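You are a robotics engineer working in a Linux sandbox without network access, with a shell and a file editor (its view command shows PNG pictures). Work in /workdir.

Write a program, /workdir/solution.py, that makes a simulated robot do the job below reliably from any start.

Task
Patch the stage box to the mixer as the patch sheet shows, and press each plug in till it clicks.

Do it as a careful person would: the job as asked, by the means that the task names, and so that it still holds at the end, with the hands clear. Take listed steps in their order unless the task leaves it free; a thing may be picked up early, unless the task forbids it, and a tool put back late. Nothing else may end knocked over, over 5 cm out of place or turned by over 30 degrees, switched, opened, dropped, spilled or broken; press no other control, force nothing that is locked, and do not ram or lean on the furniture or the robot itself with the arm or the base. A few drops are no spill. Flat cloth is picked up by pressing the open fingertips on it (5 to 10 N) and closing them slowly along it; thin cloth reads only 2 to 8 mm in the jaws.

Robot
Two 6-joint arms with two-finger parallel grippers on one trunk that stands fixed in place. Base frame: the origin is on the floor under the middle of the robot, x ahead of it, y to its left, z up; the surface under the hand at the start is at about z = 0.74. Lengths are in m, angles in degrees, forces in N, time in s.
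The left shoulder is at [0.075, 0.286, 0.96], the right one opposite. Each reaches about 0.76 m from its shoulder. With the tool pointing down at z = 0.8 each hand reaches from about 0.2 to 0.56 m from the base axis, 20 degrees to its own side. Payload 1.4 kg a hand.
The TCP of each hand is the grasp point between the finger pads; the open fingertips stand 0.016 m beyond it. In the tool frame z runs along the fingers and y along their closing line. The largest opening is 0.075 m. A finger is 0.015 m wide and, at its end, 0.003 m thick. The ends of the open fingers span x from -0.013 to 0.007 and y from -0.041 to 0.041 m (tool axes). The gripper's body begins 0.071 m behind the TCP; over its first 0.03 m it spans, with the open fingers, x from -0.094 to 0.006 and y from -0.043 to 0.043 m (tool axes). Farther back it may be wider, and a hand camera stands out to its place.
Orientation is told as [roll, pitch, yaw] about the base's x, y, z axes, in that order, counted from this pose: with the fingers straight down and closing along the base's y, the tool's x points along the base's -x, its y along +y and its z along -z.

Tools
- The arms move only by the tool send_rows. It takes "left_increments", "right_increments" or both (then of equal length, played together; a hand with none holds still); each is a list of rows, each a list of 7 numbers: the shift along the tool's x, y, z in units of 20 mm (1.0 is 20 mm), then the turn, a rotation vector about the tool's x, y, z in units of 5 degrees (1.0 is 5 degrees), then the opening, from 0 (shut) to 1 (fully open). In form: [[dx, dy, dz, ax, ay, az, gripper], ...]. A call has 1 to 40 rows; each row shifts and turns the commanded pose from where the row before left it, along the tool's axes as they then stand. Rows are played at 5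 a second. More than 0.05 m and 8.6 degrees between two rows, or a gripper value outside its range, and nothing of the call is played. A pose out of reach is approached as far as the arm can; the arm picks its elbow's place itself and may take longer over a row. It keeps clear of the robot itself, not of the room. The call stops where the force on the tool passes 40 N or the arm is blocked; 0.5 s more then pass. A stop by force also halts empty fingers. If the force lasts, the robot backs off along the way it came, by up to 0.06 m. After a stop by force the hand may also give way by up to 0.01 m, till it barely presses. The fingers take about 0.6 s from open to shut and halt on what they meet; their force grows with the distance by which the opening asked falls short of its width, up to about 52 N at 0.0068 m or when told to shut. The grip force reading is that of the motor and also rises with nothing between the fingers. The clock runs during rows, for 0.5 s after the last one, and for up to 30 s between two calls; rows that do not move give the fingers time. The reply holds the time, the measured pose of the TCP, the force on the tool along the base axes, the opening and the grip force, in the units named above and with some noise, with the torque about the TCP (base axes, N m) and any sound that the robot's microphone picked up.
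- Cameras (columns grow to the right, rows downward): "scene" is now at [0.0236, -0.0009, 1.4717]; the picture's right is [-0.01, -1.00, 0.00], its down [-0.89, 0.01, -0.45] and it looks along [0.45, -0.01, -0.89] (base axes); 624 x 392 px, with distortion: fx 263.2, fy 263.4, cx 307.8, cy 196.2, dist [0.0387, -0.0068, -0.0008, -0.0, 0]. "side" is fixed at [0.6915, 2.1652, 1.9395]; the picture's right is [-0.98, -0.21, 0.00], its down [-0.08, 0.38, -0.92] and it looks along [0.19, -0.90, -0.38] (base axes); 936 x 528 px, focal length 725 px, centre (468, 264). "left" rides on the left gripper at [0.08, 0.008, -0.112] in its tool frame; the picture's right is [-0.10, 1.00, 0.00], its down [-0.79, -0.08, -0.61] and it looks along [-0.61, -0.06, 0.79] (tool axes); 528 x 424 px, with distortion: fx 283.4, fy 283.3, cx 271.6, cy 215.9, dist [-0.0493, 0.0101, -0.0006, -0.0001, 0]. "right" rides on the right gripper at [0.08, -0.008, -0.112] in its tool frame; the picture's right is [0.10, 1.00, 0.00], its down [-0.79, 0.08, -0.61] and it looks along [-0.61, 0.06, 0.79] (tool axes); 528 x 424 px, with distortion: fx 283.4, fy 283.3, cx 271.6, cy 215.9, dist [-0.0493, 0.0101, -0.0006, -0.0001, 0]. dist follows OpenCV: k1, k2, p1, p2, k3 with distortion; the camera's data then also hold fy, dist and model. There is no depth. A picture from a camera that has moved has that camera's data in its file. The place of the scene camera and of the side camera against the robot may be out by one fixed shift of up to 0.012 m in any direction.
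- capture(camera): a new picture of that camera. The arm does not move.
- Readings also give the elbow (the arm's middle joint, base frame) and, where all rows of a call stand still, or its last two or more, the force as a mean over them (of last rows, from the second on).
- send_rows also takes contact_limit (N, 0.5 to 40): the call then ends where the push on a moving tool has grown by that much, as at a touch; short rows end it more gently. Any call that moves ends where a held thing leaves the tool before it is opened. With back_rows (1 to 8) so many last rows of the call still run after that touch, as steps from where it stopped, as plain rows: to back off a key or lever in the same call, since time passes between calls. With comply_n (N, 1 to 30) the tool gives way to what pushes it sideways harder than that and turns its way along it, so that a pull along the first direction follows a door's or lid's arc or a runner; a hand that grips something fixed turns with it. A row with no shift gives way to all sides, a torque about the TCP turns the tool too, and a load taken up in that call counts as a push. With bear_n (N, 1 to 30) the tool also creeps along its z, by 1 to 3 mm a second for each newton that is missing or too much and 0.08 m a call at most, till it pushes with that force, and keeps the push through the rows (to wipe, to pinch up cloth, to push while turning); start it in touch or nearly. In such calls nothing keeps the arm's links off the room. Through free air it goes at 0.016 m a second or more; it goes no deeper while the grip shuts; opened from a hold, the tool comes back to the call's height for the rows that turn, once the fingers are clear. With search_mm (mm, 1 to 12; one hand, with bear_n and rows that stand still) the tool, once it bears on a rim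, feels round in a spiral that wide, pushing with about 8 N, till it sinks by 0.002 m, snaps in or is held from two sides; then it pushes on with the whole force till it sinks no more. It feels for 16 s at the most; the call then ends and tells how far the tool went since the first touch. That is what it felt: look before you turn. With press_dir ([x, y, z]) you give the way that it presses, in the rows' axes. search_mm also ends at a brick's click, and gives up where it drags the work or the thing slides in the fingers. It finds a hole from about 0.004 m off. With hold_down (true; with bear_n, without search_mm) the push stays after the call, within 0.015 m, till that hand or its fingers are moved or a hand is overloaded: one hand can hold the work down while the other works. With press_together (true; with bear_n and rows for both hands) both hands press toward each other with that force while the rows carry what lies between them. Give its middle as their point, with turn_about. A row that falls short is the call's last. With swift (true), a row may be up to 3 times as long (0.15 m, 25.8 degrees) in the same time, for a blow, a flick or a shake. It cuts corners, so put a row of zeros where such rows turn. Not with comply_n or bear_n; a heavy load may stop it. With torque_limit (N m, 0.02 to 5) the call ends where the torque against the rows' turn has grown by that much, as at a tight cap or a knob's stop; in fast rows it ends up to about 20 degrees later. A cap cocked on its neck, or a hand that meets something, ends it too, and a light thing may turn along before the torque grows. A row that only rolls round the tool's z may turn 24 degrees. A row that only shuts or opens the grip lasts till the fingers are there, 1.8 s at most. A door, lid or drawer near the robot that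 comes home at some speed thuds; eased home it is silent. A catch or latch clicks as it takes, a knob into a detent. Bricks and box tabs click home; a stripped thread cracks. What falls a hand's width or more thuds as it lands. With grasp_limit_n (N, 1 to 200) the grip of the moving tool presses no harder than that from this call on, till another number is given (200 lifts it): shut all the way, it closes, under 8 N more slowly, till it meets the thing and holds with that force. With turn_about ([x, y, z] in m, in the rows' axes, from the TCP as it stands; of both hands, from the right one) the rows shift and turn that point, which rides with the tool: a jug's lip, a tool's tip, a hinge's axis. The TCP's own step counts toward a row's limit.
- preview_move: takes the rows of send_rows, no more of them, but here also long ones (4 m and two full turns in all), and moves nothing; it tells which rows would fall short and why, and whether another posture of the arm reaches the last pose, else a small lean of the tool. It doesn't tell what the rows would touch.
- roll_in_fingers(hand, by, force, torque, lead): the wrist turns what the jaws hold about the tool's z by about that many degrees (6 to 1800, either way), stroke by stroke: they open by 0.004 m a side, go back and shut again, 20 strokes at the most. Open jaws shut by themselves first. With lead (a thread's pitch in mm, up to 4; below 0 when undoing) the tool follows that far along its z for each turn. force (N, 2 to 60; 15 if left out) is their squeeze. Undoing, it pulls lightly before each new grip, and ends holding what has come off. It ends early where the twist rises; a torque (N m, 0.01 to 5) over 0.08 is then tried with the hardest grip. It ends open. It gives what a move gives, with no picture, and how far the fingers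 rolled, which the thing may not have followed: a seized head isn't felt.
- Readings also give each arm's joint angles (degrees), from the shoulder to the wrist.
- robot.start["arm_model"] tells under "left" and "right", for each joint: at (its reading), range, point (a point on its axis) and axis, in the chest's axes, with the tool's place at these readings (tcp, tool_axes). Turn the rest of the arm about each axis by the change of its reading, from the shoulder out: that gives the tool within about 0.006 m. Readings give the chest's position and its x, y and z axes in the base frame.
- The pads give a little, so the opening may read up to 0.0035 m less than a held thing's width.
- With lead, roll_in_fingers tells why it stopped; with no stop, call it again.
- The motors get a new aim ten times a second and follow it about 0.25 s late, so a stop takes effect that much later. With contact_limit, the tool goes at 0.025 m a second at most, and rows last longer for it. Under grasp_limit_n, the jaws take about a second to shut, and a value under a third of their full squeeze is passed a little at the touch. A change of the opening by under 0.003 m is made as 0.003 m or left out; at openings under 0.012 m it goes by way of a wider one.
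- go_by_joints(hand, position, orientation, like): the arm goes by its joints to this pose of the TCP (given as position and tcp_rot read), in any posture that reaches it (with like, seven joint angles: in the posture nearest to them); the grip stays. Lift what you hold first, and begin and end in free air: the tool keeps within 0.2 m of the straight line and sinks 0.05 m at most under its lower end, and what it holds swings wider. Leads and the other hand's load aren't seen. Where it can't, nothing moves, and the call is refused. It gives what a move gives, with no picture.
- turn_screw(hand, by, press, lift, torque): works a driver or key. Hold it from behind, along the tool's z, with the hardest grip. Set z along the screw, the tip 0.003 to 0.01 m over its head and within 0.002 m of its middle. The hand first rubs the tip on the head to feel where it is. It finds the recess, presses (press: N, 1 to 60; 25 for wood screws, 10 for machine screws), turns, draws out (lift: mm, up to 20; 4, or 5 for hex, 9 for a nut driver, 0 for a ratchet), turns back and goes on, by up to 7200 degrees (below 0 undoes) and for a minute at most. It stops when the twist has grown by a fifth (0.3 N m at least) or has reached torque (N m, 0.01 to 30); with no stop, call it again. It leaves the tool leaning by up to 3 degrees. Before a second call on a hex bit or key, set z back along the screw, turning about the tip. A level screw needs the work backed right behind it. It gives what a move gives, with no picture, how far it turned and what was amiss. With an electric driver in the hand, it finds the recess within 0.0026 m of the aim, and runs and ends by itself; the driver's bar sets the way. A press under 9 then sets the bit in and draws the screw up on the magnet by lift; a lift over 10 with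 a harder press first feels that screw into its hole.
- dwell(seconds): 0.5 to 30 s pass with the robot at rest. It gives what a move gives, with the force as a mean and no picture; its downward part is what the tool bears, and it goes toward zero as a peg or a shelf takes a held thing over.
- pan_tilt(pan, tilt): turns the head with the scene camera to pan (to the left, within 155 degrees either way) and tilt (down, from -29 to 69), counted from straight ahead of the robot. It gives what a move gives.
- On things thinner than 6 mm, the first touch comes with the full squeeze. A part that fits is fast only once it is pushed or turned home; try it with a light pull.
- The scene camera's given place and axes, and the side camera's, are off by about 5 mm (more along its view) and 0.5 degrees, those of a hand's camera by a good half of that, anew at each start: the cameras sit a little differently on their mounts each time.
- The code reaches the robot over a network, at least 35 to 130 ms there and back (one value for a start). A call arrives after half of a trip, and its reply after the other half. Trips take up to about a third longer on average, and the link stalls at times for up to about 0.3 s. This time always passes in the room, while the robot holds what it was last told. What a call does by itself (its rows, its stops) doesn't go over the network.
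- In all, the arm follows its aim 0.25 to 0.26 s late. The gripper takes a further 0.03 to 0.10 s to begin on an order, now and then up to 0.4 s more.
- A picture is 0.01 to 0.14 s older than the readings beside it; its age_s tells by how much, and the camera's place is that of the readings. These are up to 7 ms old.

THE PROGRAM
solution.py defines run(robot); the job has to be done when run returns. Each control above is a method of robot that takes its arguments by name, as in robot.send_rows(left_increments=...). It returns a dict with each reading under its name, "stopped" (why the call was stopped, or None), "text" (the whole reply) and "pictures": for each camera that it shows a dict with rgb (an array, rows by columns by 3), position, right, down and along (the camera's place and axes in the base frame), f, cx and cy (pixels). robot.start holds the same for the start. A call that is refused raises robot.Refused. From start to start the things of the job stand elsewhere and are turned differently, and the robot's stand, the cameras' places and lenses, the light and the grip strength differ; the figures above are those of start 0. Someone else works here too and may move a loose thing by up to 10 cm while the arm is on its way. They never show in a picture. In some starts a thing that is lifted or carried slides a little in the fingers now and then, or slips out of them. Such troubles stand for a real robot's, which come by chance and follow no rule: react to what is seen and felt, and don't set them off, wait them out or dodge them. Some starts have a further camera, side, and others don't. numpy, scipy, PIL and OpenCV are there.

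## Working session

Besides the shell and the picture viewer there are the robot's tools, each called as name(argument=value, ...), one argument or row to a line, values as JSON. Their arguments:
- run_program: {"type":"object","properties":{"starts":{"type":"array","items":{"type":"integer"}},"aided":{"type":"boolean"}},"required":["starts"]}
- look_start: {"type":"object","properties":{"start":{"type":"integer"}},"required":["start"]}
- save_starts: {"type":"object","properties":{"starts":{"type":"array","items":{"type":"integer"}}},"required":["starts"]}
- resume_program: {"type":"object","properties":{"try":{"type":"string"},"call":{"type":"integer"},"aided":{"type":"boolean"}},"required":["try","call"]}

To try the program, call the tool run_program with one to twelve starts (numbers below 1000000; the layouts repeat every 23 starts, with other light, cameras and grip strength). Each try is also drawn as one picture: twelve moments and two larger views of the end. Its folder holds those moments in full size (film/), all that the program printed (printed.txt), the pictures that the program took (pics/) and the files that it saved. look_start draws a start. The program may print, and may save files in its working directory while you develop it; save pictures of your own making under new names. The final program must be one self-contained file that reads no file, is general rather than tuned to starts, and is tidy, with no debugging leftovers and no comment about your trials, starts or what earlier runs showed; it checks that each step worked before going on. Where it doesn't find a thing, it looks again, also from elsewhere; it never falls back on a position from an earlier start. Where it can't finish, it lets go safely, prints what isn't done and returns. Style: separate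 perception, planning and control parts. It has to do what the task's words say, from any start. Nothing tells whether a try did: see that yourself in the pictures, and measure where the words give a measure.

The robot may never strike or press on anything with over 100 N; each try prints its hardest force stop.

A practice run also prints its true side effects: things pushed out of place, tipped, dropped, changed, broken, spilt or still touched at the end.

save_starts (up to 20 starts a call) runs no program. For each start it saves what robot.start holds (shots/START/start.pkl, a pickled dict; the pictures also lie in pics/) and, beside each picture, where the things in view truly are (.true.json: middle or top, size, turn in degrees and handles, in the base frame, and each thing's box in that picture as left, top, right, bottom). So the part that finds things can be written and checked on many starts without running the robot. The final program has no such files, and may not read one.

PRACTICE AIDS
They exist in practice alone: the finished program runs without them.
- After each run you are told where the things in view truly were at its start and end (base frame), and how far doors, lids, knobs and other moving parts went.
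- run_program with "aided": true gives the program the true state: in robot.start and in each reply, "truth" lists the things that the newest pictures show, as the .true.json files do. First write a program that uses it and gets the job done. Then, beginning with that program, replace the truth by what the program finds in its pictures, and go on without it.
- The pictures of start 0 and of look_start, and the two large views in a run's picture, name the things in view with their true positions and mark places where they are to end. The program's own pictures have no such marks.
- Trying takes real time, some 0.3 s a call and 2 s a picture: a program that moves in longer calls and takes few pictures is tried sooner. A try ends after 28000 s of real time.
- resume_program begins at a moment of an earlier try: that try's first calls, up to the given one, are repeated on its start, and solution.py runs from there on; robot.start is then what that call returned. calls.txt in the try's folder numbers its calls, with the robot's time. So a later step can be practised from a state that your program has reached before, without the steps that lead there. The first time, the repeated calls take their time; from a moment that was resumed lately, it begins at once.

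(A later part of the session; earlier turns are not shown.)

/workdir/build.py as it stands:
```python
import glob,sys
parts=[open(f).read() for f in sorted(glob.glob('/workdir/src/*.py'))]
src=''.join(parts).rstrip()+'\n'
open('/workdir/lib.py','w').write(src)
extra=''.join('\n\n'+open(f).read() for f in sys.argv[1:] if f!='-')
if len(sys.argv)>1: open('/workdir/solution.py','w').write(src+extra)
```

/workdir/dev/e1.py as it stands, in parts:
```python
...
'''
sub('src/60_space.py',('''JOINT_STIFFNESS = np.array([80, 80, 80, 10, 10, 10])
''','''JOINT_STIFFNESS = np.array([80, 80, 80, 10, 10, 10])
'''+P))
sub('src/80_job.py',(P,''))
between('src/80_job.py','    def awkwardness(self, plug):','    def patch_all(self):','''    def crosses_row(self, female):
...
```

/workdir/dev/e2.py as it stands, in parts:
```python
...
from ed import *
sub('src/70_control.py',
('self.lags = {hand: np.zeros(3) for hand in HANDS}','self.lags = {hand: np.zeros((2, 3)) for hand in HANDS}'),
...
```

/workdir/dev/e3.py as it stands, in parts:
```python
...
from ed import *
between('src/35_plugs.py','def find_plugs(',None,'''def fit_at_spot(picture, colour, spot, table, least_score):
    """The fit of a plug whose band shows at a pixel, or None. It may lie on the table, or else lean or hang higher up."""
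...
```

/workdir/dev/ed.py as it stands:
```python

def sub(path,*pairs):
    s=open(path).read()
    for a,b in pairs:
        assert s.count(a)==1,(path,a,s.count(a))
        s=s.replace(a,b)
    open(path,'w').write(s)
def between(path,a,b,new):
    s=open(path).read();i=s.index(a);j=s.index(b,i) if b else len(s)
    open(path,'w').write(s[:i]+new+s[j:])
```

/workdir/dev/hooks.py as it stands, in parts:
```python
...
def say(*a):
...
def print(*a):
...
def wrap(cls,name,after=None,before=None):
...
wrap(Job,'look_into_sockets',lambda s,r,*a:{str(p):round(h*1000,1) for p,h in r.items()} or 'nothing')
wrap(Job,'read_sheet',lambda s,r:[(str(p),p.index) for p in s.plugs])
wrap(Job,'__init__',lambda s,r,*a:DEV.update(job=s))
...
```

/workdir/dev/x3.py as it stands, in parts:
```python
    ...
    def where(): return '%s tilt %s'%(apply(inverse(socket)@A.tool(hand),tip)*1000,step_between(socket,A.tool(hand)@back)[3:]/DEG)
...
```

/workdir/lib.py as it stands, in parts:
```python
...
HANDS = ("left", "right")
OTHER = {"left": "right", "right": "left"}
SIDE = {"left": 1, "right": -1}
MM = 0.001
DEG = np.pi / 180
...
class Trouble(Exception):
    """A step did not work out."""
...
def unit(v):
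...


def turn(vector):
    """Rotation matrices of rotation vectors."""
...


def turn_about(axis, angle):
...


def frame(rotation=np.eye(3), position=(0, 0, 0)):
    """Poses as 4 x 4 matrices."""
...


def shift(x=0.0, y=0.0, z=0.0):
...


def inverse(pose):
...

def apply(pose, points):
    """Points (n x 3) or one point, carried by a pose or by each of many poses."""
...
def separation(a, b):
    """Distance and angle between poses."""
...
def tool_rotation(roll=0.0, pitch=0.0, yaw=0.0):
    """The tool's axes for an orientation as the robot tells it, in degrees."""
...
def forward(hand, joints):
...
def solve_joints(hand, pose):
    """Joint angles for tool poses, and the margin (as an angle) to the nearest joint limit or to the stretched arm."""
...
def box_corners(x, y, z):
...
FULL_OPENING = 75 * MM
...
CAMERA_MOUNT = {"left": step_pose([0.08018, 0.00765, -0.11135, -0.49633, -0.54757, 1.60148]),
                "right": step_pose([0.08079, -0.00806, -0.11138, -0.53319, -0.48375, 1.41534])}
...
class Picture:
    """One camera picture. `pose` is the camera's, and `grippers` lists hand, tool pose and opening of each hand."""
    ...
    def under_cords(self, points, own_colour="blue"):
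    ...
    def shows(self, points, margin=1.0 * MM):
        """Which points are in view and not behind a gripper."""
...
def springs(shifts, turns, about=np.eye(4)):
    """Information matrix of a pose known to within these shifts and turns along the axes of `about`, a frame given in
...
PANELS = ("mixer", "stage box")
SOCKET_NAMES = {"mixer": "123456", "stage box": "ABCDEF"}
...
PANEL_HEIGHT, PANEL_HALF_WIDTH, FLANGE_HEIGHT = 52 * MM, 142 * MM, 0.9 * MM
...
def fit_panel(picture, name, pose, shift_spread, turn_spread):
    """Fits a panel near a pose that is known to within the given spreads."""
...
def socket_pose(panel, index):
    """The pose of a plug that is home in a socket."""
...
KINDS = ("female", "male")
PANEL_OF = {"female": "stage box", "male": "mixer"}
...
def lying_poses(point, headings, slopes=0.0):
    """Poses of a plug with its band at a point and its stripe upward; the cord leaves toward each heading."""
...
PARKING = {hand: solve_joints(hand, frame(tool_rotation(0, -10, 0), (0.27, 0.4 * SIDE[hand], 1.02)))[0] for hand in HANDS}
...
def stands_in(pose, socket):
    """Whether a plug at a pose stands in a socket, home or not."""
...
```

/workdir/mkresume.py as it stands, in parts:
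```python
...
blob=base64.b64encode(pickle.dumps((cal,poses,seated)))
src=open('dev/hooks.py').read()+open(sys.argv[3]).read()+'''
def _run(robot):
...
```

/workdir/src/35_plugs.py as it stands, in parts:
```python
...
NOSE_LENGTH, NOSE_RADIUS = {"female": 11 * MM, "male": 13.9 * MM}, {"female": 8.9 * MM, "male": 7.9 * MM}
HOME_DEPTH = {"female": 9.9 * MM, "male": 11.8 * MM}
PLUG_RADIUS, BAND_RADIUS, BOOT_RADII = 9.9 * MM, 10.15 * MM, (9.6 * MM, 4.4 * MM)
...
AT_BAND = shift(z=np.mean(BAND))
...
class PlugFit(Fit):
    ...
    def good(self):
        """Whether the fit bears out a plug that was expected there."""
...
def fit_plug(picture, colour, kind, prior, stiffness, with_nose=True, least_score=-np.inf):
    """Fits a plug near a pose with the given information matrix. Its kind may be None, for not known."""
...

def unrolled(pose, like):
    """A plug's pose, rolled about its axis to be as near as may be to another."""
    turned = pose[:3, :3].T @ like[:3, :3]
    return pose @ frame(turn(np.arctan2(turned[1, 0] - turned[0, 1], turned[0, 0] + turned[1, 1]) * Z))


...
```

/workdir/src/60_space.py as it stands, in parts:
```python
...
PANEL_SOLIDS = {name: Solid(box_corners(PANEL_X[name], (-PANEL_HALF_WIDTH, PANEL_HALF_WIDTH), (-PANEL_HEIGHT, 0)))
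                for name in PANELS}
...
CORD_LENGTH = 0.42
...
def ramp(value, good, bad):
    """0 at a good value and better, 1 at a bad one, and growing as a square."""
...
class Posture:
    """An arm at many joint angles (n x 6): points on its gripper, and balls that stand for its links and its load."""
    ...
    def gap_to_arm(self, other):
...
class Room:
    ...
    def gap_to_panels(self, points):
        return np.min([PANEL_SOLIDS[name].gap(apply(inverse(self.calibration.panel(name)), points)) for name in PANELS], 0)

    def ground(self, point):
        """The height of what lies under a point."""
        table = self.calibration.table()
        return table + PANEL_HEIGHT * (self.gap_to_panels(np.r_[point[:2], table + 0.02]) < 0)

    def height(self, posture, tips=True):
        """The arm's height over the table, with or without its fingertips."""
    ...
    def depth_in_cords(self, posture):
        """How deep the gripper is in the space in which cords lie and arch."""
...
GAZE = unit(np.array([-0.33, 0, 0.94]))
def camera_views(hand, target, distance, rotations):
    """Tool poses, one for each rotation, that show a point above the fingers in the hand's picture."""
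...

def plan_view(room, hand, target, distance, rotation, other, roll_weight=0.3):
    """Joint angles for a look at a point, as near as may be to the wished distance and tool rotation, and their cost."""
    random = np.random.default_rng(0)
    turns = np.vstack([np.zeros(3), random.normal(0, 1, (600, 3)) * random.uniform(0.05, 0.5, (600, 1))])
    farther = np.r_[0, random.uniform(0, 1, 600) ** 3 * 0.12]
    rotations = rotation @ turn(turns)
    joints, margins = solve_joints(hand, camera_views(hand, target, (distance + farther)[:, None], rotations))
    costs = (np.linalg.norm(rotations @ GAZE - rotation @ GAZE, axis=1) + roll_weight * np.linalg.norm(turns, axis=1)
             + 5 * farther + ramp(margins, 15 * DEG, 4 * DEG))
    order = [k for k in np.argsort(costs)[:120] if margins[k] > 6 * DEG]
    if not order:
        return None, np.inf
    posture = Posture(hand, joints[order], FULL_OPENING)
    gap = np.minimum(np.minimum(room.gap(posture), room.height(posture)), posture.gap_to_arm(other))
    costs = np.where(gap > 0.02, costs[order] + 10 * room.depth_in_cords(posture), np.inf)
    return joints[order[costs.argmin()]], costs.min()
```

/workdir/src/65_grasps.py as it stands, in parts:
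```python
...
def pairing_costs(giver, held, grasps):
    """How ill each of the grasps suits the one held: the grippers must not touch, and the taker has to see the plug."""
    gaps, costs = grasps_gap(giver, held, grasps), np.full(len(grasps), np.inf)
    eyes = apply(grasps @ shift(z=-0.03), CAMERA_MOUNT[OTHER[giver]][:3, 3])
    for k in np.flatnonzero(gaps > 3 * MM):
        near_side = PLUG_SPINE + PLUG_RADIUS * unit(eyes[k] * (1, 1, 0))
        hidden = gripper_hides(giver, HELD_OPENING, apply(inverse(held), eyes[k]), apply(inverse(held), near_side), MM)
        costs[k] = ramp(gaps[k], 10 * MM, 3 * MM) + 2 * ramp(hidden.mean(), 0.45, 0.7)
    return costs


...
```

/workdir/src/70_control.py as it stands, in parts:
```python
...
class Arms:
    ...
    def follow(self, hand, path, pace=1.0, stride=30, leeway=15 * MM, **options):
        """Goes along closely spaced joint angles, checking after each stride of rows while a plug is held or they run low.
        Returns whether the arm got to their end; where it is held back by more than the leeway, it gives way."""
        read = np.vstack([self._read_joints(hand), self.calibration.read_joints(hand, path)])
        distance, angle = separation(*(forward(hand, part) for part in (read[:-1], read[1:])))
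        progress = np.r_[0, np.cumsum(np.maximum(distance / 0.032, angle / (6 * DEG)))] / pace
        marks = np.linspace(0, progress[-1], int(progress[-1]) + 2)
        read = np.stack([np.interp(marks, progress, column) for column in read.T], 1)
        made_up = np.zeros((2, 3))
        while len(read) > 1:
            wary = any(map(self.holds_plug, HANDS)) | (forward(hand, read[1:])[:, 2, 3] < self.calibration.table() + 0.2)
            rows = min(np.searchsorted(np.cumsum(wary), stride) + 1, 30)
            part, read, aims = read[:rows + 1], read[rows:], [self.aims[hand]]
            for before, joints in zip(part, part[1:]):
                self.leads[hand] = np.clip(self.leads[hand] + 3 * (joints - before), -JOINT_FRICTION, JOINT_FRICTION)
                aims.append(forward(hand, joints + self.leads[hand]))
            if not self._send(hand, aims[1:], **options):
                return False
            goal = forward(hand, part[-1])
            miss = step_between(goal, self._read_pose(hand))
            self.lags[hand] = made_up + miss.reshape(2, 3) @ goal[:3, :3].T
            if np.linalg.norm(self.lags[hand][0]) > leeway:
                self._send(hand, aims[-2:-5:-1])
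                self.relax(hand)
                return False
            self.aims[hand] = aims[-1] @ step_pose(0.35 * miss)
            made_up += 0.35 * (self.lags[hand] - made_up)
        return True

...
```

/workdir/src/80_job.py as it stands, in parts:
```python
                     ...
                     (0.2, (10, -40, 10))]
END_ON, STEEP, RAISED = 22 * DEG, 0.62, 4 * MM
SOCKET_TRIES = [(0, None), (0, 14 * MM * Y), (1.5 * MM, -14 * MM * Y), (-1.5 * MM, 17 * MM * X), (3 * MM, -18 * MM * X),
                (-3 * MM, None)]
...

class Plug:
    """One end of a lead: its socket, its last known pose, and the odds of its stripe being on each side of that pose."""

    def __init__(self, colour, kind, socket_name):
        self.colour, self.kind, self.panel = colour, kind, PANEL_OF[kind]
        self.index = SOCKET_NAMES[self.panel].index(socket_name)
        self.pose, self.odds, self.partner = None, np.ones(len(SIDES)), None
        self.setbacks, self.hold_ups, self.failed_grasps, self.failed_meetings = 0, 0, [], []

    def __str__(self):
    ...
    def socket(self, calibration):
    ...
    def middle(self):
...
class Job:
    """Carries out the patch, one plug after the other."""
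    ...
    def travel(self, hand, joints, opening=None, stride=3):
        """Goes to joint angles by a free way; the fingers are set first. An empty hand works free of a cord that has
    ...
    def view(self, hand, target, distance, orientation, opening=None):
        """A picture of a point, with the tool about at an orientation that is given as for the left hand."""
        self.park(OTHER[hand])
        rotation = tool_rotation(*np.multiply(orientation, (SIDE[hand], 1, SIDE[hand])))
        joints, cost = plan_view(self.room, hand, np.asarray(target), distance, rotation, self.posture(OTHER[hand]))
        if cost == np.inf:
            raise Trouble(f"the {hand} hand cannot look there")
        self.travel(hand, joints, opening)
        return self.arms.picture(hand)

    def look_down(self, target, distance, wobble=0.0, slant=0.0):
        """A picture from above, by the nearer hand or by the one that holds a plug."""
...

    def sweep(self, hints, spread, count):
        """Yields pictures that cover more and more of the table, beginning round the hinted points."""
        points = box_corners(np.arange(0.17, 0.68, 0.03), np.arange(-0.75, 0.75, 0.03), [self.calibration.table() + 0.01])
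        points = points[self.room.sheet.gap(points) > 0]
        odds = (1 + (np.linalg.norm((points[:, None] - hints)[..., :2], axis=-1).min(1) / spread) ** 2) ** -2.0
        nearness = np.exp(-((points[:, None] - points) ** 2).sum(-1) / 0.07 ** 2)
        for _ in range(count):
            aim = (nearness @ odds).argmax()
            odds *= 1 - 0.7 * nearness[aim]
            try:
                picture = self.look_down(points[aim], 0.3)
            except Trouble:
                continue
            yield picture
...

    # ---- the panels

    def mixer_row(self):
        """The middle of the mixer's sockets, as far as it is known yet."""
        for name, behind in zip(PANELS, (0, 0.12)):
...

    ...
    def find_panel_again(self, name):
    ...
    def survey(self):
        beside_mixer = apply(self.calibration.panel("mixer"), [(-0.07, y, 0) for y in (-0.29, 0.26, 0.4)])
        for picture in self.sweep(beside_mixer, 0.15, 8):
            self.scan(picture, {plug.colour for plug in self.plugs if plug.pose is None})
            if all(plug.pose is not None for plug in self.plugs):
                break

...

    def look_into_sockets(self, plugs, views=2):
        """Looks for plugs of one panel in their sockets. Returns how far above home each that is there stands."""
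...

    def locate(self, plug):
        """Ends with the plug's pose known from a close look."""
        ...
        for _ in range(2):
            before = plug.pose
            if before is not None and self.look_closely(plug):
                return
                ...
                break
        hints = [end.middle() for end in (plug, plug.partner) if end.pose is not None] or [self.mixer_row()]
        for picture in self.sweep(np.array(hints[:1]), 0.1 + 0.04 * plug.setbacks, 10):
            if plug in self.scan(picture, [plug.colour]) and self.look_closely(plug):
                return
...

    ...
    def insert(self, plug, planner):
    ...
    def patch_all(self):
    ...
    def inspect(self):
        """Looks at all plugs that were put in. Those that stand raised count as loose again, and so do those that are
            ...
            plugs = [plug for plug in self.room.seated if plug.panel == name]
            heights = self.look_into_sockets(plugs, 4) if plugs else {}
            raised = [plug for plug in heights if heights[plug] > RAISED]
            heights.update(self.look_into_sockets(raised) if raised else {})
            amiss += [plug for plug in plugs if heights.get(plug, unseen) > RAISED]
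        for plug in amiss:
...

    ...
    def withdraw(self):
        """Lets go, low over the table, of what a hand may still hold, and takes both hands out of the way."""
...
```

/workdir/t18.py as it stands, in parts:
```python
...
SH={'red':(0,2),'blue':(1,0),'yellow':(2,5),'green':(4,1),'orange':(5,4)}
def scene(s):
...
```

View /workdir/v/a.png

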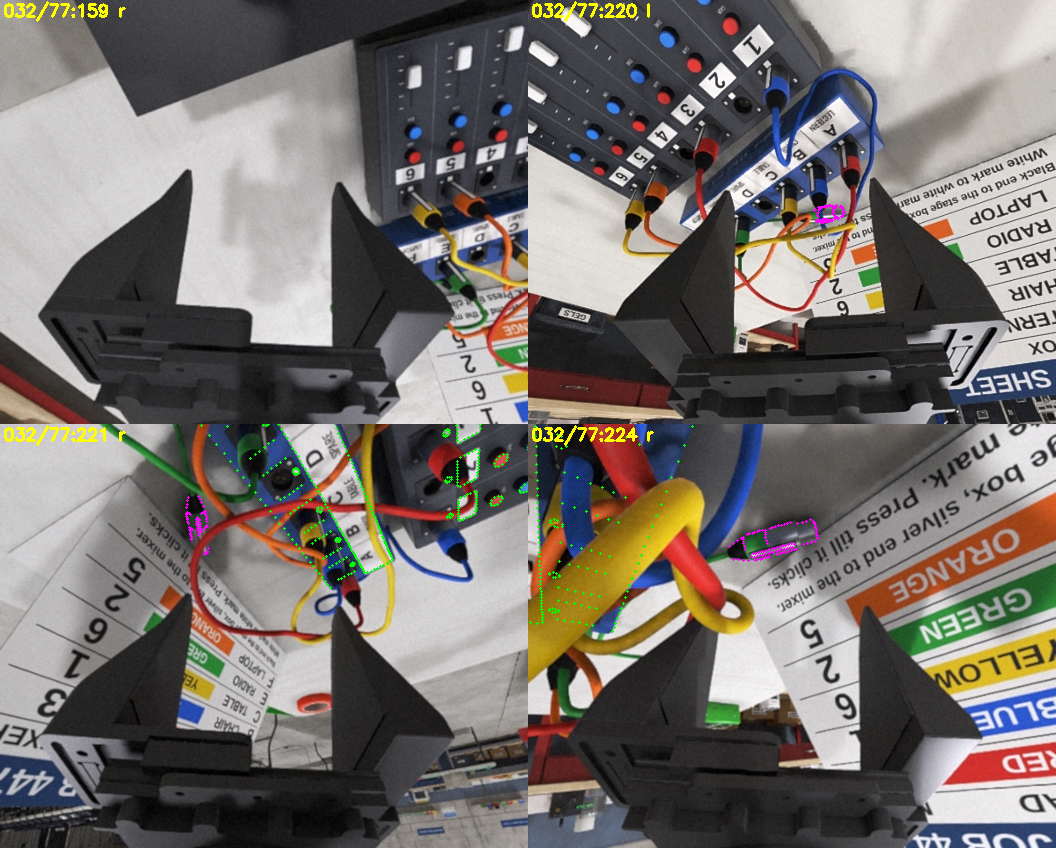

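```bash
cd /workdir && python3 - <<'E'
import sys;sys.path.insert(0,'dev')
from ed import *
sub('src/60_space.py',('''        return np.min([PANEL_SOLIDS[name].gap(apply(inverse(self.calibration.panel(name)), points)) for name in PANELS], 0)
''','''        gaps = [PANEL_SOLIDS[name].gap(apply(inverse(self.calibration.panel(name)), points)) for name in self.calibration.place_of]
        return np.min(gaps, 0, initial=np.inf)

    def behind_panels(self, points, eyes):
        """Which points on the table a panel hides."""
        below_top, sights = self.calibration.table() + PANEL_HEIGHT - MM - points[..., 2], eyes - points
        return (below_top > 0.02) & (self.gap_to_panels(points + sights * (below_top / sights[..., 2])[..., None]) < 8 * MM)
'''),('''    def ground(self, point):
        """The height of what lies under a point."""
        table = self.calibration.table()
        return table + PANEL_HEIGHT * (self.gap_to_panels(np.r_[point[:2], table + 0.02]) < 0)
''','''    def ground(self, points):
        """The height of what lies under points."""
        table = self.calibration.table()
        return table + PANEL_HEIGHT * (self.gap_to_panels(points * (1, 1, 0) + (table + 0.02) * Z) < 0)
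'''))
between('src/60_space.py','def plan_view(',None,'''def plan_view(room, hand, target, distance, rotation, other):
    """Joint angles for a look at a point, as near as may be to the wished distance and tool rotation."""
    random, count = np.random.default_rng(0), 1200
    turns = random.normal(0, 1, (count, 3)) * np.linspace(0, 0.5, count)[:, None]
    swings, farther = random.uniform((-2, 0), (2, 1), (count, 2)).T * (np.arange(count) % [[2], [3]] > 0)
    rotations = turn_about(Z, swings) @ rotation @ turn(turns)
    tools = camera_views(hand, target, (distance + 0.12 * farther ** 2)[:, None], rotations)
    joints, margins = solve_joints(hand, tools)
    costs = (np.linalg.norm(rotations @ GAZE - rotation @ GAZE, axis=1) + 0.3 * separation(frame(rotation), tools)[1]
             + 0.6 * farther ** 2 + ramp(margins, 15 * DEG, 4 * DEG) + room.behind_panels(target, apply(tools, CAMERA_MOUNT[hand][:3, 3])))
    best, least = None, np.inf
    for batch in np.array_split([k for k in np.argsort(costs) if margins[k] > 6 * DEG], 8):
        if len(batch) and costs[batch[0]] < least:
            posture = Posture(hand, joints[batch], FULL_OPENING)
            gap = np.minimum(np.minimum(room.gap(posture), room.height(posture)), posture.gap_to_arm(other))
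            totals = np.where(gap > 0.02, costs[batch] + 15 * room.depth_in_cords(posture), np.inf)
            if totals.min() < least:
                best, least = joints[batch[totals.argmin()]], totals.min()
    if best is None:
        raise Trouble(f"the {hand} hand cannot look there")
    return best


''')
sub('src/80_job.py',('''        joints, cost = plan_view(self.room, hand, np.asarray(target), distance, rotation, self.posture(OTHER[hand]))
        if cost == np.inf:
            raise Trouble(f"the {hand} hand cannot look there")
        self.travel(hand, joints, opening)
''','''        self.travel(hand, plan_view(self.room, hand, np.asarray(target), distance, rotation, self.posture(OTHER[hand])), opening)
'''))
between('src/80_job.py','    def sweep(','    # ---- the panels','''    def places(self):
        """Points on the table and on the panels at which a plug might lie."""
        points = box_corners(np.arange(0.17, 0.7, 0.02), np.arange(-0.75, 0.75, 0.04), [0])
        points[:, 2] = self.room.ground(points) + PLUG_RADIUS
        return points[(self.room.sheet.gap(points) > 0) & (self.room.gap_to_panels(points) > 0.5 * PLUG_RADIUS)]

    def sweep(self, points, odds, count, wobble=0.0):
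        """Yields pictures that cover more and more of some points, the likeliest first. What lies by a panel is easily
        overlooked."""
        nearness = np.exp(-((points[:, None] - points) ** 2 @ (1, 1, 4)) / 0.07 ** 2)
        plainness = np.where(self.room.gap_to_panels(points) > 0.05, 0.98, 0.75)
        for _ in range(count):
            aim = (nearness @ odds).argmax()
            odds = odds * (1 - 0.6 * nearness[aim])
            try:
                picture = self.look_down(points[aim], 0.3, wobble)
            except Trouble:
                continue
            yield picture
            eye = picture.pose[:3, 3]
            seen = [picture.shows(points + 0.03 * way) for way in (X, -X, Y, -Y)] + [
                unit(eye - points)[:, 2] > STEEP, ~self.room.behind_panels(points, eye), ~picture.under_cords(points)]
            odds = odds * (1 - plainness * np.all(seen, 0))

''')
sub('src/80_job.py',('''        beside_mixer = apply(self.calibration.panel("mixer"), [(-0.07, y, 0) for y in (-0.29, 0.26, 0.4)])
        for picture in self.sweep(beside_mixer, 0.15, 8):
''','''        points, beside_mixer = self.places(), apply(self.calibration.panel("mixer"), [(-0.07, y, 0) for y in (-0.29, 0.26, 0.4)])
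        for picture in self.sweep(points, np.max([odds_near(points, hint, 0.15) for hint in beside_mixer], 0), 8):
'''),('''        hints = [end.middle() for end in (plug, plug.partner) if end.pose is not None] or [self.mixer_row()]
        for picture in self.sweep(np.array(hints[:1]), 0.1 + 0.04 * plug.setbacks, 10):
''','''        points, hints = self.places(), [end.middle() for end in (plug, plug.partner) if end.pose is not None] + [self.mixer_row()]
        odds = odds_near(points, hints[0], 0.1) + 0.02 + 0.15 * (np.abs(self.room.gap_to_panels(points - 0.02 * Z) - 0.03) < 0.03)
        if plug.partner in self.room.seated:
            odds *= np.clip((CORD_LENGTH + 0.08 - np.linalg.norm(points - plug.partner.middle(), axis=1)) / 0.2, 0, 1)
        for picture in self.sweep(points, odds, 10, min(5 * plug.setbacks, 12)):
'''),('''class Plug:
''','''def odds_near(points, hint, spread):
    return (1 + (np.linalg.norm((points - hint)[:, :2], axis=1) / spread) ** 2) ** -2.0


class Plug:
'''))
between('src/80_job.py','    def look_into_sockets(','    def locate(','''    def look_into_sockets(self, plugs):
        """Looks at plugs of one panel from side after side, till each is surely home in its socket. Returns how far above
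        home each that is there stands."""
        name, sights, unsure = plugs[0].panel, {}, plugs
        for hand, orientation in INSPECTION_VIEWS:
            target = np.mean([apply(plug.socket(self.calibration), 0.015 * Z) for plug in unsure], 0)
            try:
                picture = self.view(hand, target, 0.22, orientation, FULL_OPENING)
            except Trouble:
                continue
            panel = fit_panel(picture, name, self.calibration.panel(name), 5 * MM, 0.7 * DEG)
            if panel.share < 0.4:
                self.find_panel_again(name)
                continue
            for plug in unsure:
                home = socket_pose(panel.pose, plug.index) @ shift(z=NOSE_LENGTH[plug.kind] - HOME_DEPTH[plug.kind])
                sight = sight_in_socket(picture, plug.colour, plug.kind, home)
                if sight is not None:
                    sights[plug], plug.pose = sights.get(plug, []) + [sight], sight.pose
            unsure = [plug for plug in unsure if plug not in sights or np.dot(height_in_socket(sights[plug]), (1, 2)) > RAISED]
            if not unsure:
                break
        return {plug: height_in_socket(sights[plug])[0] for plug in sights}

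''')
sub('src/80_job.py',('''            heights = self.look_into_sockets(plugs, 4) if plugs else {}
            raised = [plug for plug in heights if heights[plug] > RAISED]
            heights.update(self.look_into_sockets(raised) if raised else {})
''','''            heights = self.look_into_sockets(plugs) if plugs else {}
'''),('''END_ON, STEEP, RAISED = 22 * DEG, 0.62, 4 * MM
''','''INSPECTION_VIEWS = [(hand, orientation) for orientation in ((0, -25, -50), (0, -22, -15), (0, -12, -80)) for hand in HANDS]
END_ON, STEEP, RAISED = 22 * DEG, 0.62, 2.5 * MM
'''),('''        before = plug.pose
        if abs(unit(''','''        before, at_socket = plug.pose, at_socket or stands_in(plug.pose, plug.socket(self.calibration))
        if abs(unit('''))
s=open('src/35_plugs.py').read()
s=s.replace('''def unrolled(pose, like):''','''# A plug as one picture shows it in its socket: its pose, how far its band is from home, and that offset's information matrix.
Sight = namedtuple("Sight", "pose offset information")


def sight_in_socket(picture, colour, kind, home):
    """Fits a plug that should stand at the pose `home`; None if it is not seen. Its distance from the eye is not trusted."""
    stiffness, band = springs((0.7 * MM, 0.7 * MM, 5 * MM), 4 * DEG), AT_BAND[:3, 3]
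    fit = fit_plug(picture, colour, kind, home, stiffness, with_nose=False)
    if not (fit.good() or fit.share > 0.55 and fit.count > 20):
        return None
    carry, ray = np.c_[np.eye(3), np.cross(band, np.eye(3))], unit(apply(inverse(home), picture.pose[:3, 3]) - band)
    covariance = (4 * carry @ np.linalg.inv(fit.information + stiffness) @ carry.T
                  + (0.4 * MM / fit.share ** 2) ** 2 * (np.eye(3) + 100 * np.outer(ray, ray)))
    return Sight(fit.pose, apply(inverse(home) @ fit.pose, band) - band, np.linalg.inv(covariance))


def height_in_socket(sights):
    """How far a plug that may lean a little in its socket stands above home, and the spread of that."""
    covariance = np.linalg.inv(np.diag([(2.2 * MM) ** -2] * 2 + [0]) + sum(sight.information for sight in sights))
    return covariance[2] @ sum(sight.information @ sight.offset for sight in sights), np.sqrt(covariance[2, 2])


def unrolled(pose, like):''')
open('src/35_plugs.py','w').write(s)
sub('src/70_control.py',('''wary = any(map(self.holds_plug, HANDS)) | (''','''wary = (stride == 1 or any(map(self.holds_plug, HANDS))) | ('''))
E
grep -n "plan_view\|\.ground(" src/*.py t60.py dev/*.py | grep -v _resume; python3 build.py; cat t60.py
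```

```text
src/60_space.py:216:def plan_view(room, hand, target, distance, rotation, other):
src/65_grasps.py:297:        room_below = crossing[2] - self.room.ground(crossing) - 1.0 * MM
src/80_job.py:111:        self.travel(hand, plan_view(self.room, hand, np.asarray(target), distance, rotation, self.posture(OTHER[hand])), opening)
src/80_job.py:124:        points[:, 2] = self.room.ground(points) + PLUG_RADIUS
src/80_job.py:267:        target[2] = min(target[2], self.room.ground(target) + 0.03)
src/80_job.py:722:            drop = max(tool[2, 3] - self.room.ground(tool[:3, 3]) - 0.04, 0)
dev/peek.py:6:            q,cost=plan_view(Room(A.calibration),h,c,d,tool_rotation(*o),Posture('right',A.joints('right'),0.02))
"""offline dry run of the planner: order, grasps, routes"""
from t18 import *
from multiprocessing import Pool
def one(s):
    TT,cal,room=scene(s);J=Job.__new__(Job);J.calibration,J.room,J.plugs=cal,room,[]
    for col in SH:
        ends=[Plug(col,k,SOCKET_NAMES[PANEL_OF[k]][SH[col][i]]) for i,k in enumerate(KINDS)];ends[0].partner,ends[1].partner=ends[::-1];J.plugs+=ends
        for e in ends:
            if str(e) not in TT or str(e.partner) not in TT: return '%d missing'%s
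            c,o=np.array(TT[str(e)]['centre']),np.array(TT[str(e.partner)]['centre']);d=(c-o)*np.sign(c[1]-o[1]);e.pose=lying_poses(c,np.arctan2(-d[0],d[1]))@shift(z=.009)
    txt='%2d x%.2f'%(s,cal.places[0][0]);t0=time.process_time()
    while J.loose_plugs():
        p=min(J.loose_plugs(),key=J.awkwardness);P=J.planner(p);ops=P.picks(p.pose,J.neighbours(p),[]);txt+=' | %s%s'%(p.colour[0],p.kind[0].upper())
        try:
            cost,h,g,op=ops[0];M=None;n=0;i=lambda v:(v*100).round().astype(int)
            if J.may_be_entwined(p):
                l=P.landing_place(np.sign(J.off_mixer(p)),J.neighbours(p,p.partner));q=P.hoist(h,g,p.pose,l);p.partner.pose=l
                txt+='L%s'%i(apply(inverse(cal.panel('stage box'))@l,.03*Z)[:2])
                if len(q):
                    T=forward(h,q[0])@inverse(g);txt+='t%.1f r%.0f'%(T[2,2],separation(T,p.pose)[1]/DEG)
                    txt+=' v%d'%len(plan_route(room,h,solve_joints(h,shift(z=.06)@p.pose@g)[0],q[0],HELD_OPENING,Posture(OTHER[h],PARKING[OTHER[h]],.03),g,J.leash))
                else: txt+='NONE'
                P=J.planner(p)
            while P.insertion_cost(h,g)>=max(3.5,P.cost_to_go(h,g)+.5):
                g,M=P.next_hand_over(h,g);h=OTHER[h];n+=1
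            txt+=' %.1f H%d'%(cost,n)
        except (Trouble,IndexError) as e: txt+=' !!'+str(e)[:12]
        room.seated.append(p)
        if p.partner not in room.seated: p.partner.pose=frame(position=J.leash.point-apply(p.partner.pose,TAIL*Z))@p.partner.pose
    return txt+' %.0fs'%(time.process_time()-t0)
if __name__=='__main__':
    for t in Pool(2).map(one,list(map(int,sys.argv[1:]))): print(t)
```

```bash
cd /workdir && sed -i "s/txt+=' %.1f H%d'%(cost,n)/txt+=' %.1f H%d b%.0f'%(cost,n,np.arccos(-g[2,2])\/DEG)/" t60.py && python3 t60.py 0 3 7 12 15 16 | sed 's/L\[[^]]*\]t[-0-9. r]*v[0-9]//g' && python3 - <<'E'
import sys;sys.path.insert(0,'dev')
from ed import *
sub('src/65_grasps.py',('''    """How ill each of the grasps suits the one held: the grippers must not touch, and the taker has to see the plug."""''','''    """How ill each of the grasps suits the one held: the grippers must not touch, and the taker has to see the plug.
    Fingers that come from right behind it may shut on its cord."""'''),
('''+ 2 * ramp(hidden.mean(), 0.45, 0.7)
    return costs
''','''+ 2 * ramp(hidden.mean(), 0.45, 0.7)
    return costs + 0.7 * (grasps[:, 2, 2] < -np.cos(25 * DEG))
'''))
E
python3 build.py; python3 t60.py 0 3 7 12 15 16 | sed 's/L\[[^]]*\]t[-0-9. r]*v[0-9]//g'
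```

```text
278 56
 0 x0.39 | bF 2.2 H1 b32 | gF 4.4 H2 b45 | oF 4.9 H1 b19 | oM 1.8 H1 b32 | yF 5.2 H2 b45 | rF 2.5 H1 b32 | rM 1.7 H1 b32 | yM 2.0 H1 b32 | gM 3.5 H2 b45 | bM 2.5 H1 b19 33s
 3 x0.46 | bF 2.0 H1 b45 | gF 3.4 H2 b45 | oF 2.8 H1 b45 | oM 1.6 H1 b45 | yF 2.8 H1 b32 | rF 3.9 H1 b45 | rM 1.6 H1 b45 | yM 2.0 H1 b32 | gM 1.9 H1 b32 | bM 2.2 H1 b32 31s
 7 x0.45 | bF 2.0 H1 b45 | gF 3.8 H2 b45 | oF 2.0 H1 b32 | oM 1.6 H1 b32 | yF 5.1 H1 b19 | rF 3.4 H1 b45 | rM 1.8 H1 b45 | yM 1.9 H1 b32 | gM 2.7 H1 b45 | bM 2.7 H1 b32 26s
12 x0.39 | bF 1.9 H1 b32 | gF 4.0 H2 b45 | oF 1.9 H1 b32 | oM 1.7 H1 b32 | yF 3.2 H1 b19 | rF 2.8 H1 b45 | rM 2.2 H1 b32 | yM 1.9 H1 b32 | gM 3.5 H2 b45 | bM 3.6 H2 b45 28s
15 x0.38 | bF 2.0 H1 b45 | gF 4.3 H2 b45 | oF 5.4 H2 b45 | oM 1.9 H1 b19 | yF 2.3 H1 b32 | rF 2.0 H1 b32 | rM 1.9 H1 b19 | yM 2.1 H1 b19 | gM 3.5 H2 b32 | bM 2.3 H1 b32 29s
16 x0.34 | bF 2.6 H1 b45 | gF 2.9 H1 b32 | oF 4.0 H2 b45 | oM 2.4 H1 b19 | yF 3.3 H1 b32 | rF 4.7 H1 b19 | rM 1.9 H1 b19 | yM 2.2 H1 b19 | gM 3.9 H1 b19 | bM 3.9 H2 b19 33s
278 56
 0 x0.39 | bF 2.2 H1 b32 | gF 4.4 H2 b45 | oF 5.1 H1 b45 | oM 1.8 H1 b32 | yF 5.2 H2 b45 | rF 2.5 H1 b32 | rM 1.7 H1 b32 | yM 2.0 H1 b32 | gM 3.5 H2 b45 | bM 2.6 H1 b32 33s
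 3 x0.46 | bF 2.0 H1 b45 | gF 3.4 H2 b45 | oF 2.8 H1 b45 | oM 1.6 H1 b45 | yF 2.8 H1 b32 | rF 3.9 H1 b45 | rM 1.6 H1 b45 | yM 2.0 H1 b32 | gM 1.9 H1 b32 | bM 2.2 H1 b32 31s
 7 x0.45 | bF 2.0 H1 b45 | gF 3.8 H2 b45 | oF 2.0 H1 b32 | oM 1.6 H1 b32 | yF 5.5 H1 b45 | rF 3.4 H1 b45 | rM 1.8 H1 b45 | yM 1.9 H1 b32 | gM 2.7 H1 b45 | bM 2.7 H1 b32 26s
12 x0.39 | bF 1.9 H1 b32 | gF 4.0 H2 b45 | oF 1.9 H1 b32 | oM 1.7 H1 b32 | yF 3.9 H1 b19 | rF 2.8 H1 b45 | rM 2.2 H1 b32 | yM 1.9 H1 b32 | gM 3.5 H2 b45 | bM 3.6 H2 b45 28s
15 x0.38 | bF 2.0 H1 b45 | gF 4.3 H2 b45 | oF 5.4 H2 b45 | oM 2.1 H1 b32 | yF 2.3 H1 b32 | rF 2.0 H1 b32 | rM 2.2 H1 b32 | yM 2.5 H1 b32 | gM 3.5 H2 b32 | bM 2.3 H1 b32 30s
16 x0.34 | bF 2.6 H1 b45 | gF 2.9 H1 b32 | oF 4.0 H2 b45 | oM 2.5 H1 b32 | yF 3.3 H1 b32 | rF 5.2 H2 b45 | rM 2.6 H1 b19 | yM 2.9 H1 b19 | gM 4.6 H1 b19 | bM 4.6 H2 b19 36s
```

```bash
cd /workdir && cat t18.py | head -30; cat > t64.py <<'E'
"""offline: inspection and search views"""
from t18 import *
np.set_printoptions(precision=2,suppress=True,linewidth=200)
for s in map(int,sys.argv[1:]):
    TT,cal,room=scene(s);J=Job.__new__(Job);J.calibration,J.room,J.plugs,J.hand,J.random=cal,room,[],None,np.random.default_rng(0)
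    for col in SH:
        ends=[Plug(col,k,SOCKET_NAMES[PANEL_OF[k]][SH[col][i]]) for i,k in enumerate(KINDS)];ends[0].partner,ends[1].partner=ends[::-1];J.plugs+=ends
    room.seated=J.plugs[:]
    for p in J.plugs: p.pose=p.socket(cal)
    def view(hand,target,distance,orientation,opening=None):
        t0=time.process_time()
        rotation = tool_rotation(*np.multiply(orientation, (SIDE[hand], 1, SIDE[hand])))
        try: q=plan_view(room,hand,np.asarray(target),distance,rotation,Posture(OTHER[hand],PARKING[OTHER[hand]],.075))
        except Trouble: print('  X',end='');raise
        T=forward(hand,q);C=T@CAMERA_MOUNT[hand];d=C[:3,3]-target
        print('  %s%s d%.0f sl%.0f az%.0f c%.0f'%(hand[0],(apply(inverse(cal.panel('stage box')),target)[:2]*100).round().astype(int) if distance>.25 else '',np.linalg.norm(d)*100,np.arccos(unit(d)[2])/DEG,np.arctan2(d[1],-d[0])/DEG,1000*room.depth_in_cords(Posture(hand,q,.075))[0])+'H'*int(room.behind_panels(np.asarray(target),C[:3,3])),end='')
        p=Picture(dict(rgb=np.full((424,528,3),128,np.uint8),f=283,cx=271,cy=215,right=X,down=Y,along=Z,position=np.zeros(3)));p.pose=C;p.grippers=[(hand,T,.075)]
        return p
    J.view=view
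    print(s,cal.places[0][:2])
    for name in PANELS:
        for h,o in INSPECTION_VIEWS:
            with suppress(Trouble): view(h,apply(cal.panel(name),.015*Z),.22,o)
        print()
    room.seated.remove(J.plugs[7]);pl=J.plugs[7];pl.pose=lying_poses(apply(cal.panel('stage box'),(-.1,-.3,-.04)),0.);J.look_closely=lambda p:False;J.scan=lambda *a:[]
    t0=time.process_time()
    with suppress(Trouble): J.locate(pl)
    print(' cpu',time.process_time()-t0)
E
python3 t64.py 0 3 16
```

```text
from lib import *
import pickle,time,json,glob,sys
np.set_printoptions(precision=2,suppress=True,linewidth=200)
print(len(gripper_points('left',19)),sum(len(s.planes) for s in gripper_solids('left',19)))
def desc(g):
    z=g[:3,2];b=np.arccos(-z[2])/DEG*(1 if g[2,0]<0 else -1);return '%s b%.0f f%.0f'%('R' if holds_rear(g) else 'N',b,np.arctan2(z[1],z[0])/DEG)
def rpy(T): return Rotation.from_matrix(T[:3,:3]@np.diag([-1.,1,-1])).as_euler('xyz',degrees=True).round()
SH={'red':(0,2),'blue':(1,0),'yellow':(2,5),'green':(4,1),'orange':(5,4)}
def scene(s):
    TT={}
    for f in glob.glob(f'shots/{s}/pics/*.true.json'):
        j=json.load(open(f));j=j['things'] if isinstance(j,dict) else j
        for t in j: TT[t['name']]=t
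    m=TT['six channel mixer'];yaw=(m['yaw']+90)*DEG;cal=Calibration();c=np.array(m['centre'])
    cal.places=np.array([[c[0]+.065,c[1]+.065*yaw,.792,yaw],[c[0]+.185,c[1],.792,0]]);cal.place_of={'mixer':0,'stage box':1}
    room=Room(cal);room.sheet=Solid(apply(cal.panel('stage box'),np.array([(x+.3*z,y,z) for x in(.075,.3) for y in(-.25,.25) for z in(-.05,.28)])))
    return TT,cal,room
if __name__=='__main__':
  for s in map(int,sys.argv[1:]):
    TT,cal,room=scene(s);print('start',s,cal.places[0])
    for col in SH:
      for ki,k in enumerate(KINDS):
        t0=time.time();c=np.array(TT[f'{col} {k} plug']['centre']);o=np.array(TT[f'{col} {KINDS[1-ki]} plug']['centre']);d=(c-o)*np.sign(c[1]-o[1])
        T=lying_poses(c,np.arctan2(-d[0],d[1]))@shift(z=.009)
        so=socket_pose(cal.panel(PANEL_OF[k]),SH[col][ki]);leash=o+[.03,0,0] if ki==0 else apply(socket_pose(cal.panel('stage box'),SH[col][0]),TAIL*Z)
        P=GraspPlanner(room,so,leash,ki==1,0);ops=P.picks(T,np.zeros((0,3)));t1=time.time()
        if not ops: print(col,k,c,'NONE');continue
        cost,h,g,op=ops[0];txt='%s %s %s %.1f %s %s'%(col,k[0],c[:2],cost,h,desc(g))
        for _ in range(3):
            if P.insertion_cost(h,g)<3: break
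278 56
0 [ 0.39 -0.13]
  l d30 sl44 az49 c1  r d30 sl44 az-51 c1  l d30 sl42 az17 c0  r d30 sl42 az-15 c0  l d31 sl34 az80 c0  r d28 sl31 az-79 c0
  l d32 sl47 az51 c0  r d30 sl44 az-51 c1  l d33 sl45 az32 c0  r d30 sl42 az-15 c0  l d29 sl39 az64 c26  r d28 sl33 az-76 c3
  r[-10 -30] d30 sl18 az6 c0  r[-20 -22] d33 sl13 az-3 c4  l[-6 18] d32 sl19 az33 c5  r[-30 -10] d30 sl11 az-25 c0  r[ 4 -2] d36 sl9 az-98 c0  r[ -4 -38] d30 sl25 az30 c0  l[-20  18] d32 sl24 az52 c3  l[ 4 10] d36 sl22 az85 c0  r[-28   2] d30 sl16 az-29 c4  r[-18 -30] d30 sl11 az26 c0 cpu 0.9577325999999999
3 [ 0.46 -0.06]
  l d30 sl44 az49 c1  r d30 sl44 az-51 c1  l d30 sl42 az15 c0  r d30 sl42 az-15 c0  l d31 sl34 az80 c0  r d28 sl31 az-79 c0
  l d32 sl47 az51 c0  r d30 sl44 az-51 c1  l d34 sl50 az12 c0  r d30 sl42 az-15 c0  l d29 sl39 az64 c26  r d31 sl40 az-55 c0
  r[-11 -29] d30 sl21 az1 c1  r[-21 -21] d34 sl18 az-7 c0  l[-7 15] d34 sl30 az40 c6  l[-25  15] d32 sl18 az35 c4  r[-7 -1] d33 sl30 az-40 c18  r[ 3 -1] d38 sl35 az-30 c5H  l[ 3 11] d30 sl68 az76 c24  r[ 3 -9] d35 sl39 az2 c19H  l[ 3 15] d38 sl35 az14 c0  r[  1 -37] d30 sl23 az1 c1 cpu 0.8461425249999999
16 [0.34 0.05]
  l d30 sl44 az49 c1  r d30 sl44 az-51 c1  l d30 sl37 az12 c0  r d30 sl37 az-18 c0  l d28 sl31 az81 c0  r d28 sl31 az-79 c0
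  l d30 sl44 az49 c1  r d30 sl44 az-51 c1  l d30 sl42 az15 c0  r d30 sl42 az-15 c0  l d28 sl33 az78 c1  r d31 sl33 az-76 c0
  r[-11 -28] d30 sl14 az-29 c1  r[-23 -20] d32 sl11 az-43 c4  l[-7 16] d34 sl18 az13 c0  r[  1 -16] d33 sl25 az-27 c6  l[-21  16] d33 sl12 az26 c5  l[3 0] d30 sl15 az88 c35  r[-21 -36] d30 sl11 az3 c0  l[ 3 16] d33 sl25 az10 c6  r[-29  -8] d33 sl15 az-65 c3  r[-9 -4] d31 sl22 az-84 c23 cpu 1.0349834009999999
```

```bash
cd /workdir && cat > dev/b3.py <<'E'
_his=height_in_socket
def body(job,P):
    job.room.seated=job.plugs[:]
    for _ in range(3):
        if job.inspect(): break
        job.patch_all()
    job.withdraw()
E
python3 - <<'E'
import sys;sys.path.insert(0,'dev')
from ed import *
sub('dev/hooks.py',("wrap(Job,'read_sheet',lambda s,r:","""_sis=sight_in_socket
def sight_in_socket(*a):
    r=_sis(*a)
    if r: say('   sight',r.offset*1000,np.array(height_in_socket([r]))*1000)
    return r
wrap(Job,'read_sheet',lambda s,r:"""))
E
grep -n "> inspect" runs/032_start64/log.txt; python3 mkresume.py 032_start64 196 dev/b3.py
```

```text
762:> inspect () call1268 t1536 cpu110
```

resume_program(
  try="032_start64",
  call=1268,
)

```text
start 64: the program ran to its end; ended at 1736 s after 101 calls; force stops 0; side effects: none; picture: runs/033_start64/film.png
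truly, at the start (base frame, m): red lead middle [0.408, -0.413, 0.744]; red female plug middle [0.264, -0.404, 0.75], turned 91.0 degrees; red male plug middle [0.268, -0.453, 0.75], turned -62.0 degrees; blue lead middle [0.393, 0.14, 0.744]; blue female plug middle [0.248, 0.141, 0.75], turned -76.0 degrees; blue male plug middle [0.255, 0.092, 0.75], turned 82.0 degrees; yellow lead middle [0.524, 0.374, 0.744]; yellow female plug middle [0.38, 0.362, 0.75], turned 87.0 degrees; yellow male plug middle [0.391, 0.313, 0.75], turned -67.0 degrees; green lead middle [0.523, -0.32, 0.744]; green female plug middle [0.404, -0.31, 0.75], turned 104.0 degrees; green male plug middle [0.426, -0.355, 0.75], turned -61.0 degrees; orange lead middle [0.555, 0.232, 0.744]; orange female plug middle [0.413, 0.261, 0.75], turned 71.0 degrees; orange male plug middle [0.41, 0.211, 0.75], turned -83.0 degrees; six channel mixer middle [0.325, -0.113, 0.77], turned -91.0 degrees
truly, at the end (base frame, m): red lead middle [0.507, -0.074, 0.869]; red female plug middle [0.508, -0.002, 0.817], turned -1.0 degrees; red male plug middle [0.392, -0.093, 0.816], turned -1.0 degrees; blue lead middle [0.5, -0.011, 0.826]; blue female plug middle [0.507, -0.045, 0.817], turned -3.0 degrees; blue male plug middle [0.394, -0.004, 0.816], turned -1.0 degrees; yellow lead middle [0.487, -0.185, 0.839]; yellow female plug middle [0.504, -0.09, 0.817], turned -2.0 degrees; yellow male plug middle [0.388, -0.224, 0.816], turned -1.0 degrees; green lead middle [0.463, -0.168, 0.889]; green female plug middle [0.503, -0.177, 0.817], turned -1.0 degrees; green male plug middle [0.393, -0.048, 0.816], turned -1.0 degrees; orange lead middle [0.513, -0.201, 0.841]; orange female plug middle [0.501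, -0.221, 0.817], turned -3.0 degrees; orange male plug middle [0.39, -0.181, 0.816], turned -1.0 degrees; six channel mixer middle [0.325, -0.113, 0.77], turned -92.0 degrees
SEATED 10
```

```bash
cd /workdir && grep -v "^ *#\|settle" runs/033_start64/log.txt | cut -c1-200 | grep "sight \|look_into\|^ *> \|!!\|press\|snap" | tr -s ' ' | tr '\n' ';' | cut -c1-5000
```

```text
> inspect () call0 t1536 cpu2; sight [ 1. -1.2 -1.3] [-0.2 2. ]; sight [ 1.7 -0.1 -0.8] [0.7 2.5]; sight [-0.1 -0.1 0.1] [0.1 1.5]; sight [ 1.5 -0.3 -0.7] [0.4 2.2]; sight [ 1.1 -1.2 -1.2] [-0.3 1.6]; sight [ 0.6 0.7 -1.3] [-0.7 1.8]; sight [ 0.2 -1.3 2.3] [1.6 1.9]; sight [ 1.7 1. -3.2] [-1.2 2.9]; sight [ 1.3 0.9 -0.5] [0.3 1.6]; sight [ 0.8 0.4 -1.1] [-0.3 2.5]; sight [ 1.9 0. -0.6] [0.8 2. ]; look_into_sockets {'red male plug': np.float64(-0.2), 'blue male plug': np.float64(0.7), 'yellow male plug': np.float64(0.1), 'green male plug': np.float64(0.1), 'orange male plug': np.float64(-0.2)}; sight [ 1.1 -0.6 -0.4] [0.6 2.3]; sight [ 1. -0.6 0.5] [1.4 2.1]; sight [ 0.9 -1.8 -1.1] [0.2 1.9]; sight [ 1.3 -0.3 0.9] [1.4 1.5]; sight [-5.9 -1.8 8.4] [8. 1.6]; sight [ 0.1 -0.9 1. ] [0.6 1.6]; sight [ 0.2 -0.7 1.5] [1.2 1.7]; sight [-0.6 -0.7 0.1] [-0.5 1.9]; sight [ 2. 0.2 -0.9] [0.8 2.9]; sight [-1.6 -2.5 0.3] [-2. 2.8]; sight [ 0.5 -0.3 0.9] [1.2 1.8]; sight [-5.8 -3.3 7.1] [6.6 1.7]; sight [-2.5 -3.5 3.3] [0.8 2.2]; sight [-5.4 -2.9 7.5] [7.7 1.8]; sight [-4.7 -2.8 3.1] [-0.1 3. ]; look_into_sockets {'red female plug': np.float64(0.5), 'blue female plug': np.float64(1.1), 'yellow female plug': np.float64(0.3), 'green female plug': np.float64(0.8), 'orange female plug': np.float; !! orange female plug: not home in its socket;> pick orange female plug call27 t1599 cpu7; > locate orange female plug call27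 t1599 cpu7; sight [-5.6 -3.6 7. ] [6.8 1.7]; sight [-4.2 -3. 4.3] [0.7 2.2]; sight [-5.6 -3.6 6.8] [6.2 1.7]; sight [-2.4 -3.5 3.2] [0.5 2.2]; sight [-5.6 -2.5 7.8] [7.7 1.8]; sight [-4.5 -3.1 4.2] [0.8 3. ]; look_into_sockets {'orange female plug': np.float64(6.1)};> insert orange female plug call56 t1661 cpu9; > drive_home orange female plug call57 t1661 cpu10; press 10N [-1.1 -0.9 3.7 0.2 0.1 -0.3]; press 14N [-1.4 -0.9 2.5 0. 0.5 -0.3]; press 18N [-1.8 -0.7 1.7 -0.1 0.7 -0.2]; press 22N [-5.2 -0.8 -3.6 -0.2 1.3 -0.3]; press 26N [-6.8 -0.4 -5.4 -0.3 1.7 -0.3]; press 30N [-8.7 -1.4 -9.4 -0.4 2.4 -0.4]; press 34N [ -9.3 -1. -10. -0.4 2.5 -0.3]; press 38N [ -9.9 -1.4 -11.1 -0.5 2.7 -0.2]; press 0N [ 0.5 0.3 1.3 0.2 0.2 -0.3];> inspect () call82 t1689 cpu10; sight [ 0.5 -0.9 -0.7] [0. 2.]; sight [ 1.4 -0.2 -0.9] [0.3 2.5]; sight [ 0.3 -0.6 -0.5] [-0.2 1.5]; sight [ 1.9 -0.5 -1.5] [0.1 2.3]; sight [ 1.3 -1.6 -1.5] [-0.3 1.6]; sight [ 0.6 0.6 -1.3] [-0.8 1.8]; sight [ 0.3 -2.7 4. ] [2.5 1.9]; sight [ 2. 1. -3.2] [-0.9 2.9]; sight [ 0.7 0.5 -0. ] [0.4 1.6]; sight [ 1.1 0.5 -1.3] [-0.3 2.5]; look_into_sockets {'red male plug': np.float64(-0.1), 'blue male plug': np.float64(0.5), 'yellow male plug': np.float64(-0.0), 'green male plug': np.float64(0.2), 'orange male plug': np.float64(-0.2); sight [ 1.1 -0.5 -0.5] [0.5 2.3]; sight [ 1. -0.5 0.4] [1.3 2.1]; sight [ 0.3 -1.6 -0.8] [0.2 1.8]; sight [ 1.9 -1. -0. ] [0.9 1.5]; sight [0.7 1. 1.2] [1. 1.7]; sight [ 0.3 -0.3 0.9] [0.8 1.6]; sight [ 0.5 -2.8 4.1] [3.1 2.4]; sight [-0.1 -0.3 0.1] [-0.1 1.8]; sight [ 2.7 0.4 -0.3] [2.1 3. ]; sight [ 2.3 0.9 -1.5] [0.9 2.8]; sight [ 0.8 -0.2 0.3] [0.9 1.9]; sight [ 0.3 -0.3 1. ] [1.1 2. ]; look_into_sockets {'red female plug': np.float64(0.7), 'blue female plug': np.float64(0.8), 'yellow female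 plug': np.float64(0.4), 'green female plug': np.float64(0.7), 'orange female plug': np.float;> withdraw () call100 t1732 cpu13;!! SEATED 10;
```

```bash
cd /workdir && python3 build.py && python3 build.py dev/hooks.py && rm -rf src_034 && cp -r src src_034
```

```text
(no output)
```

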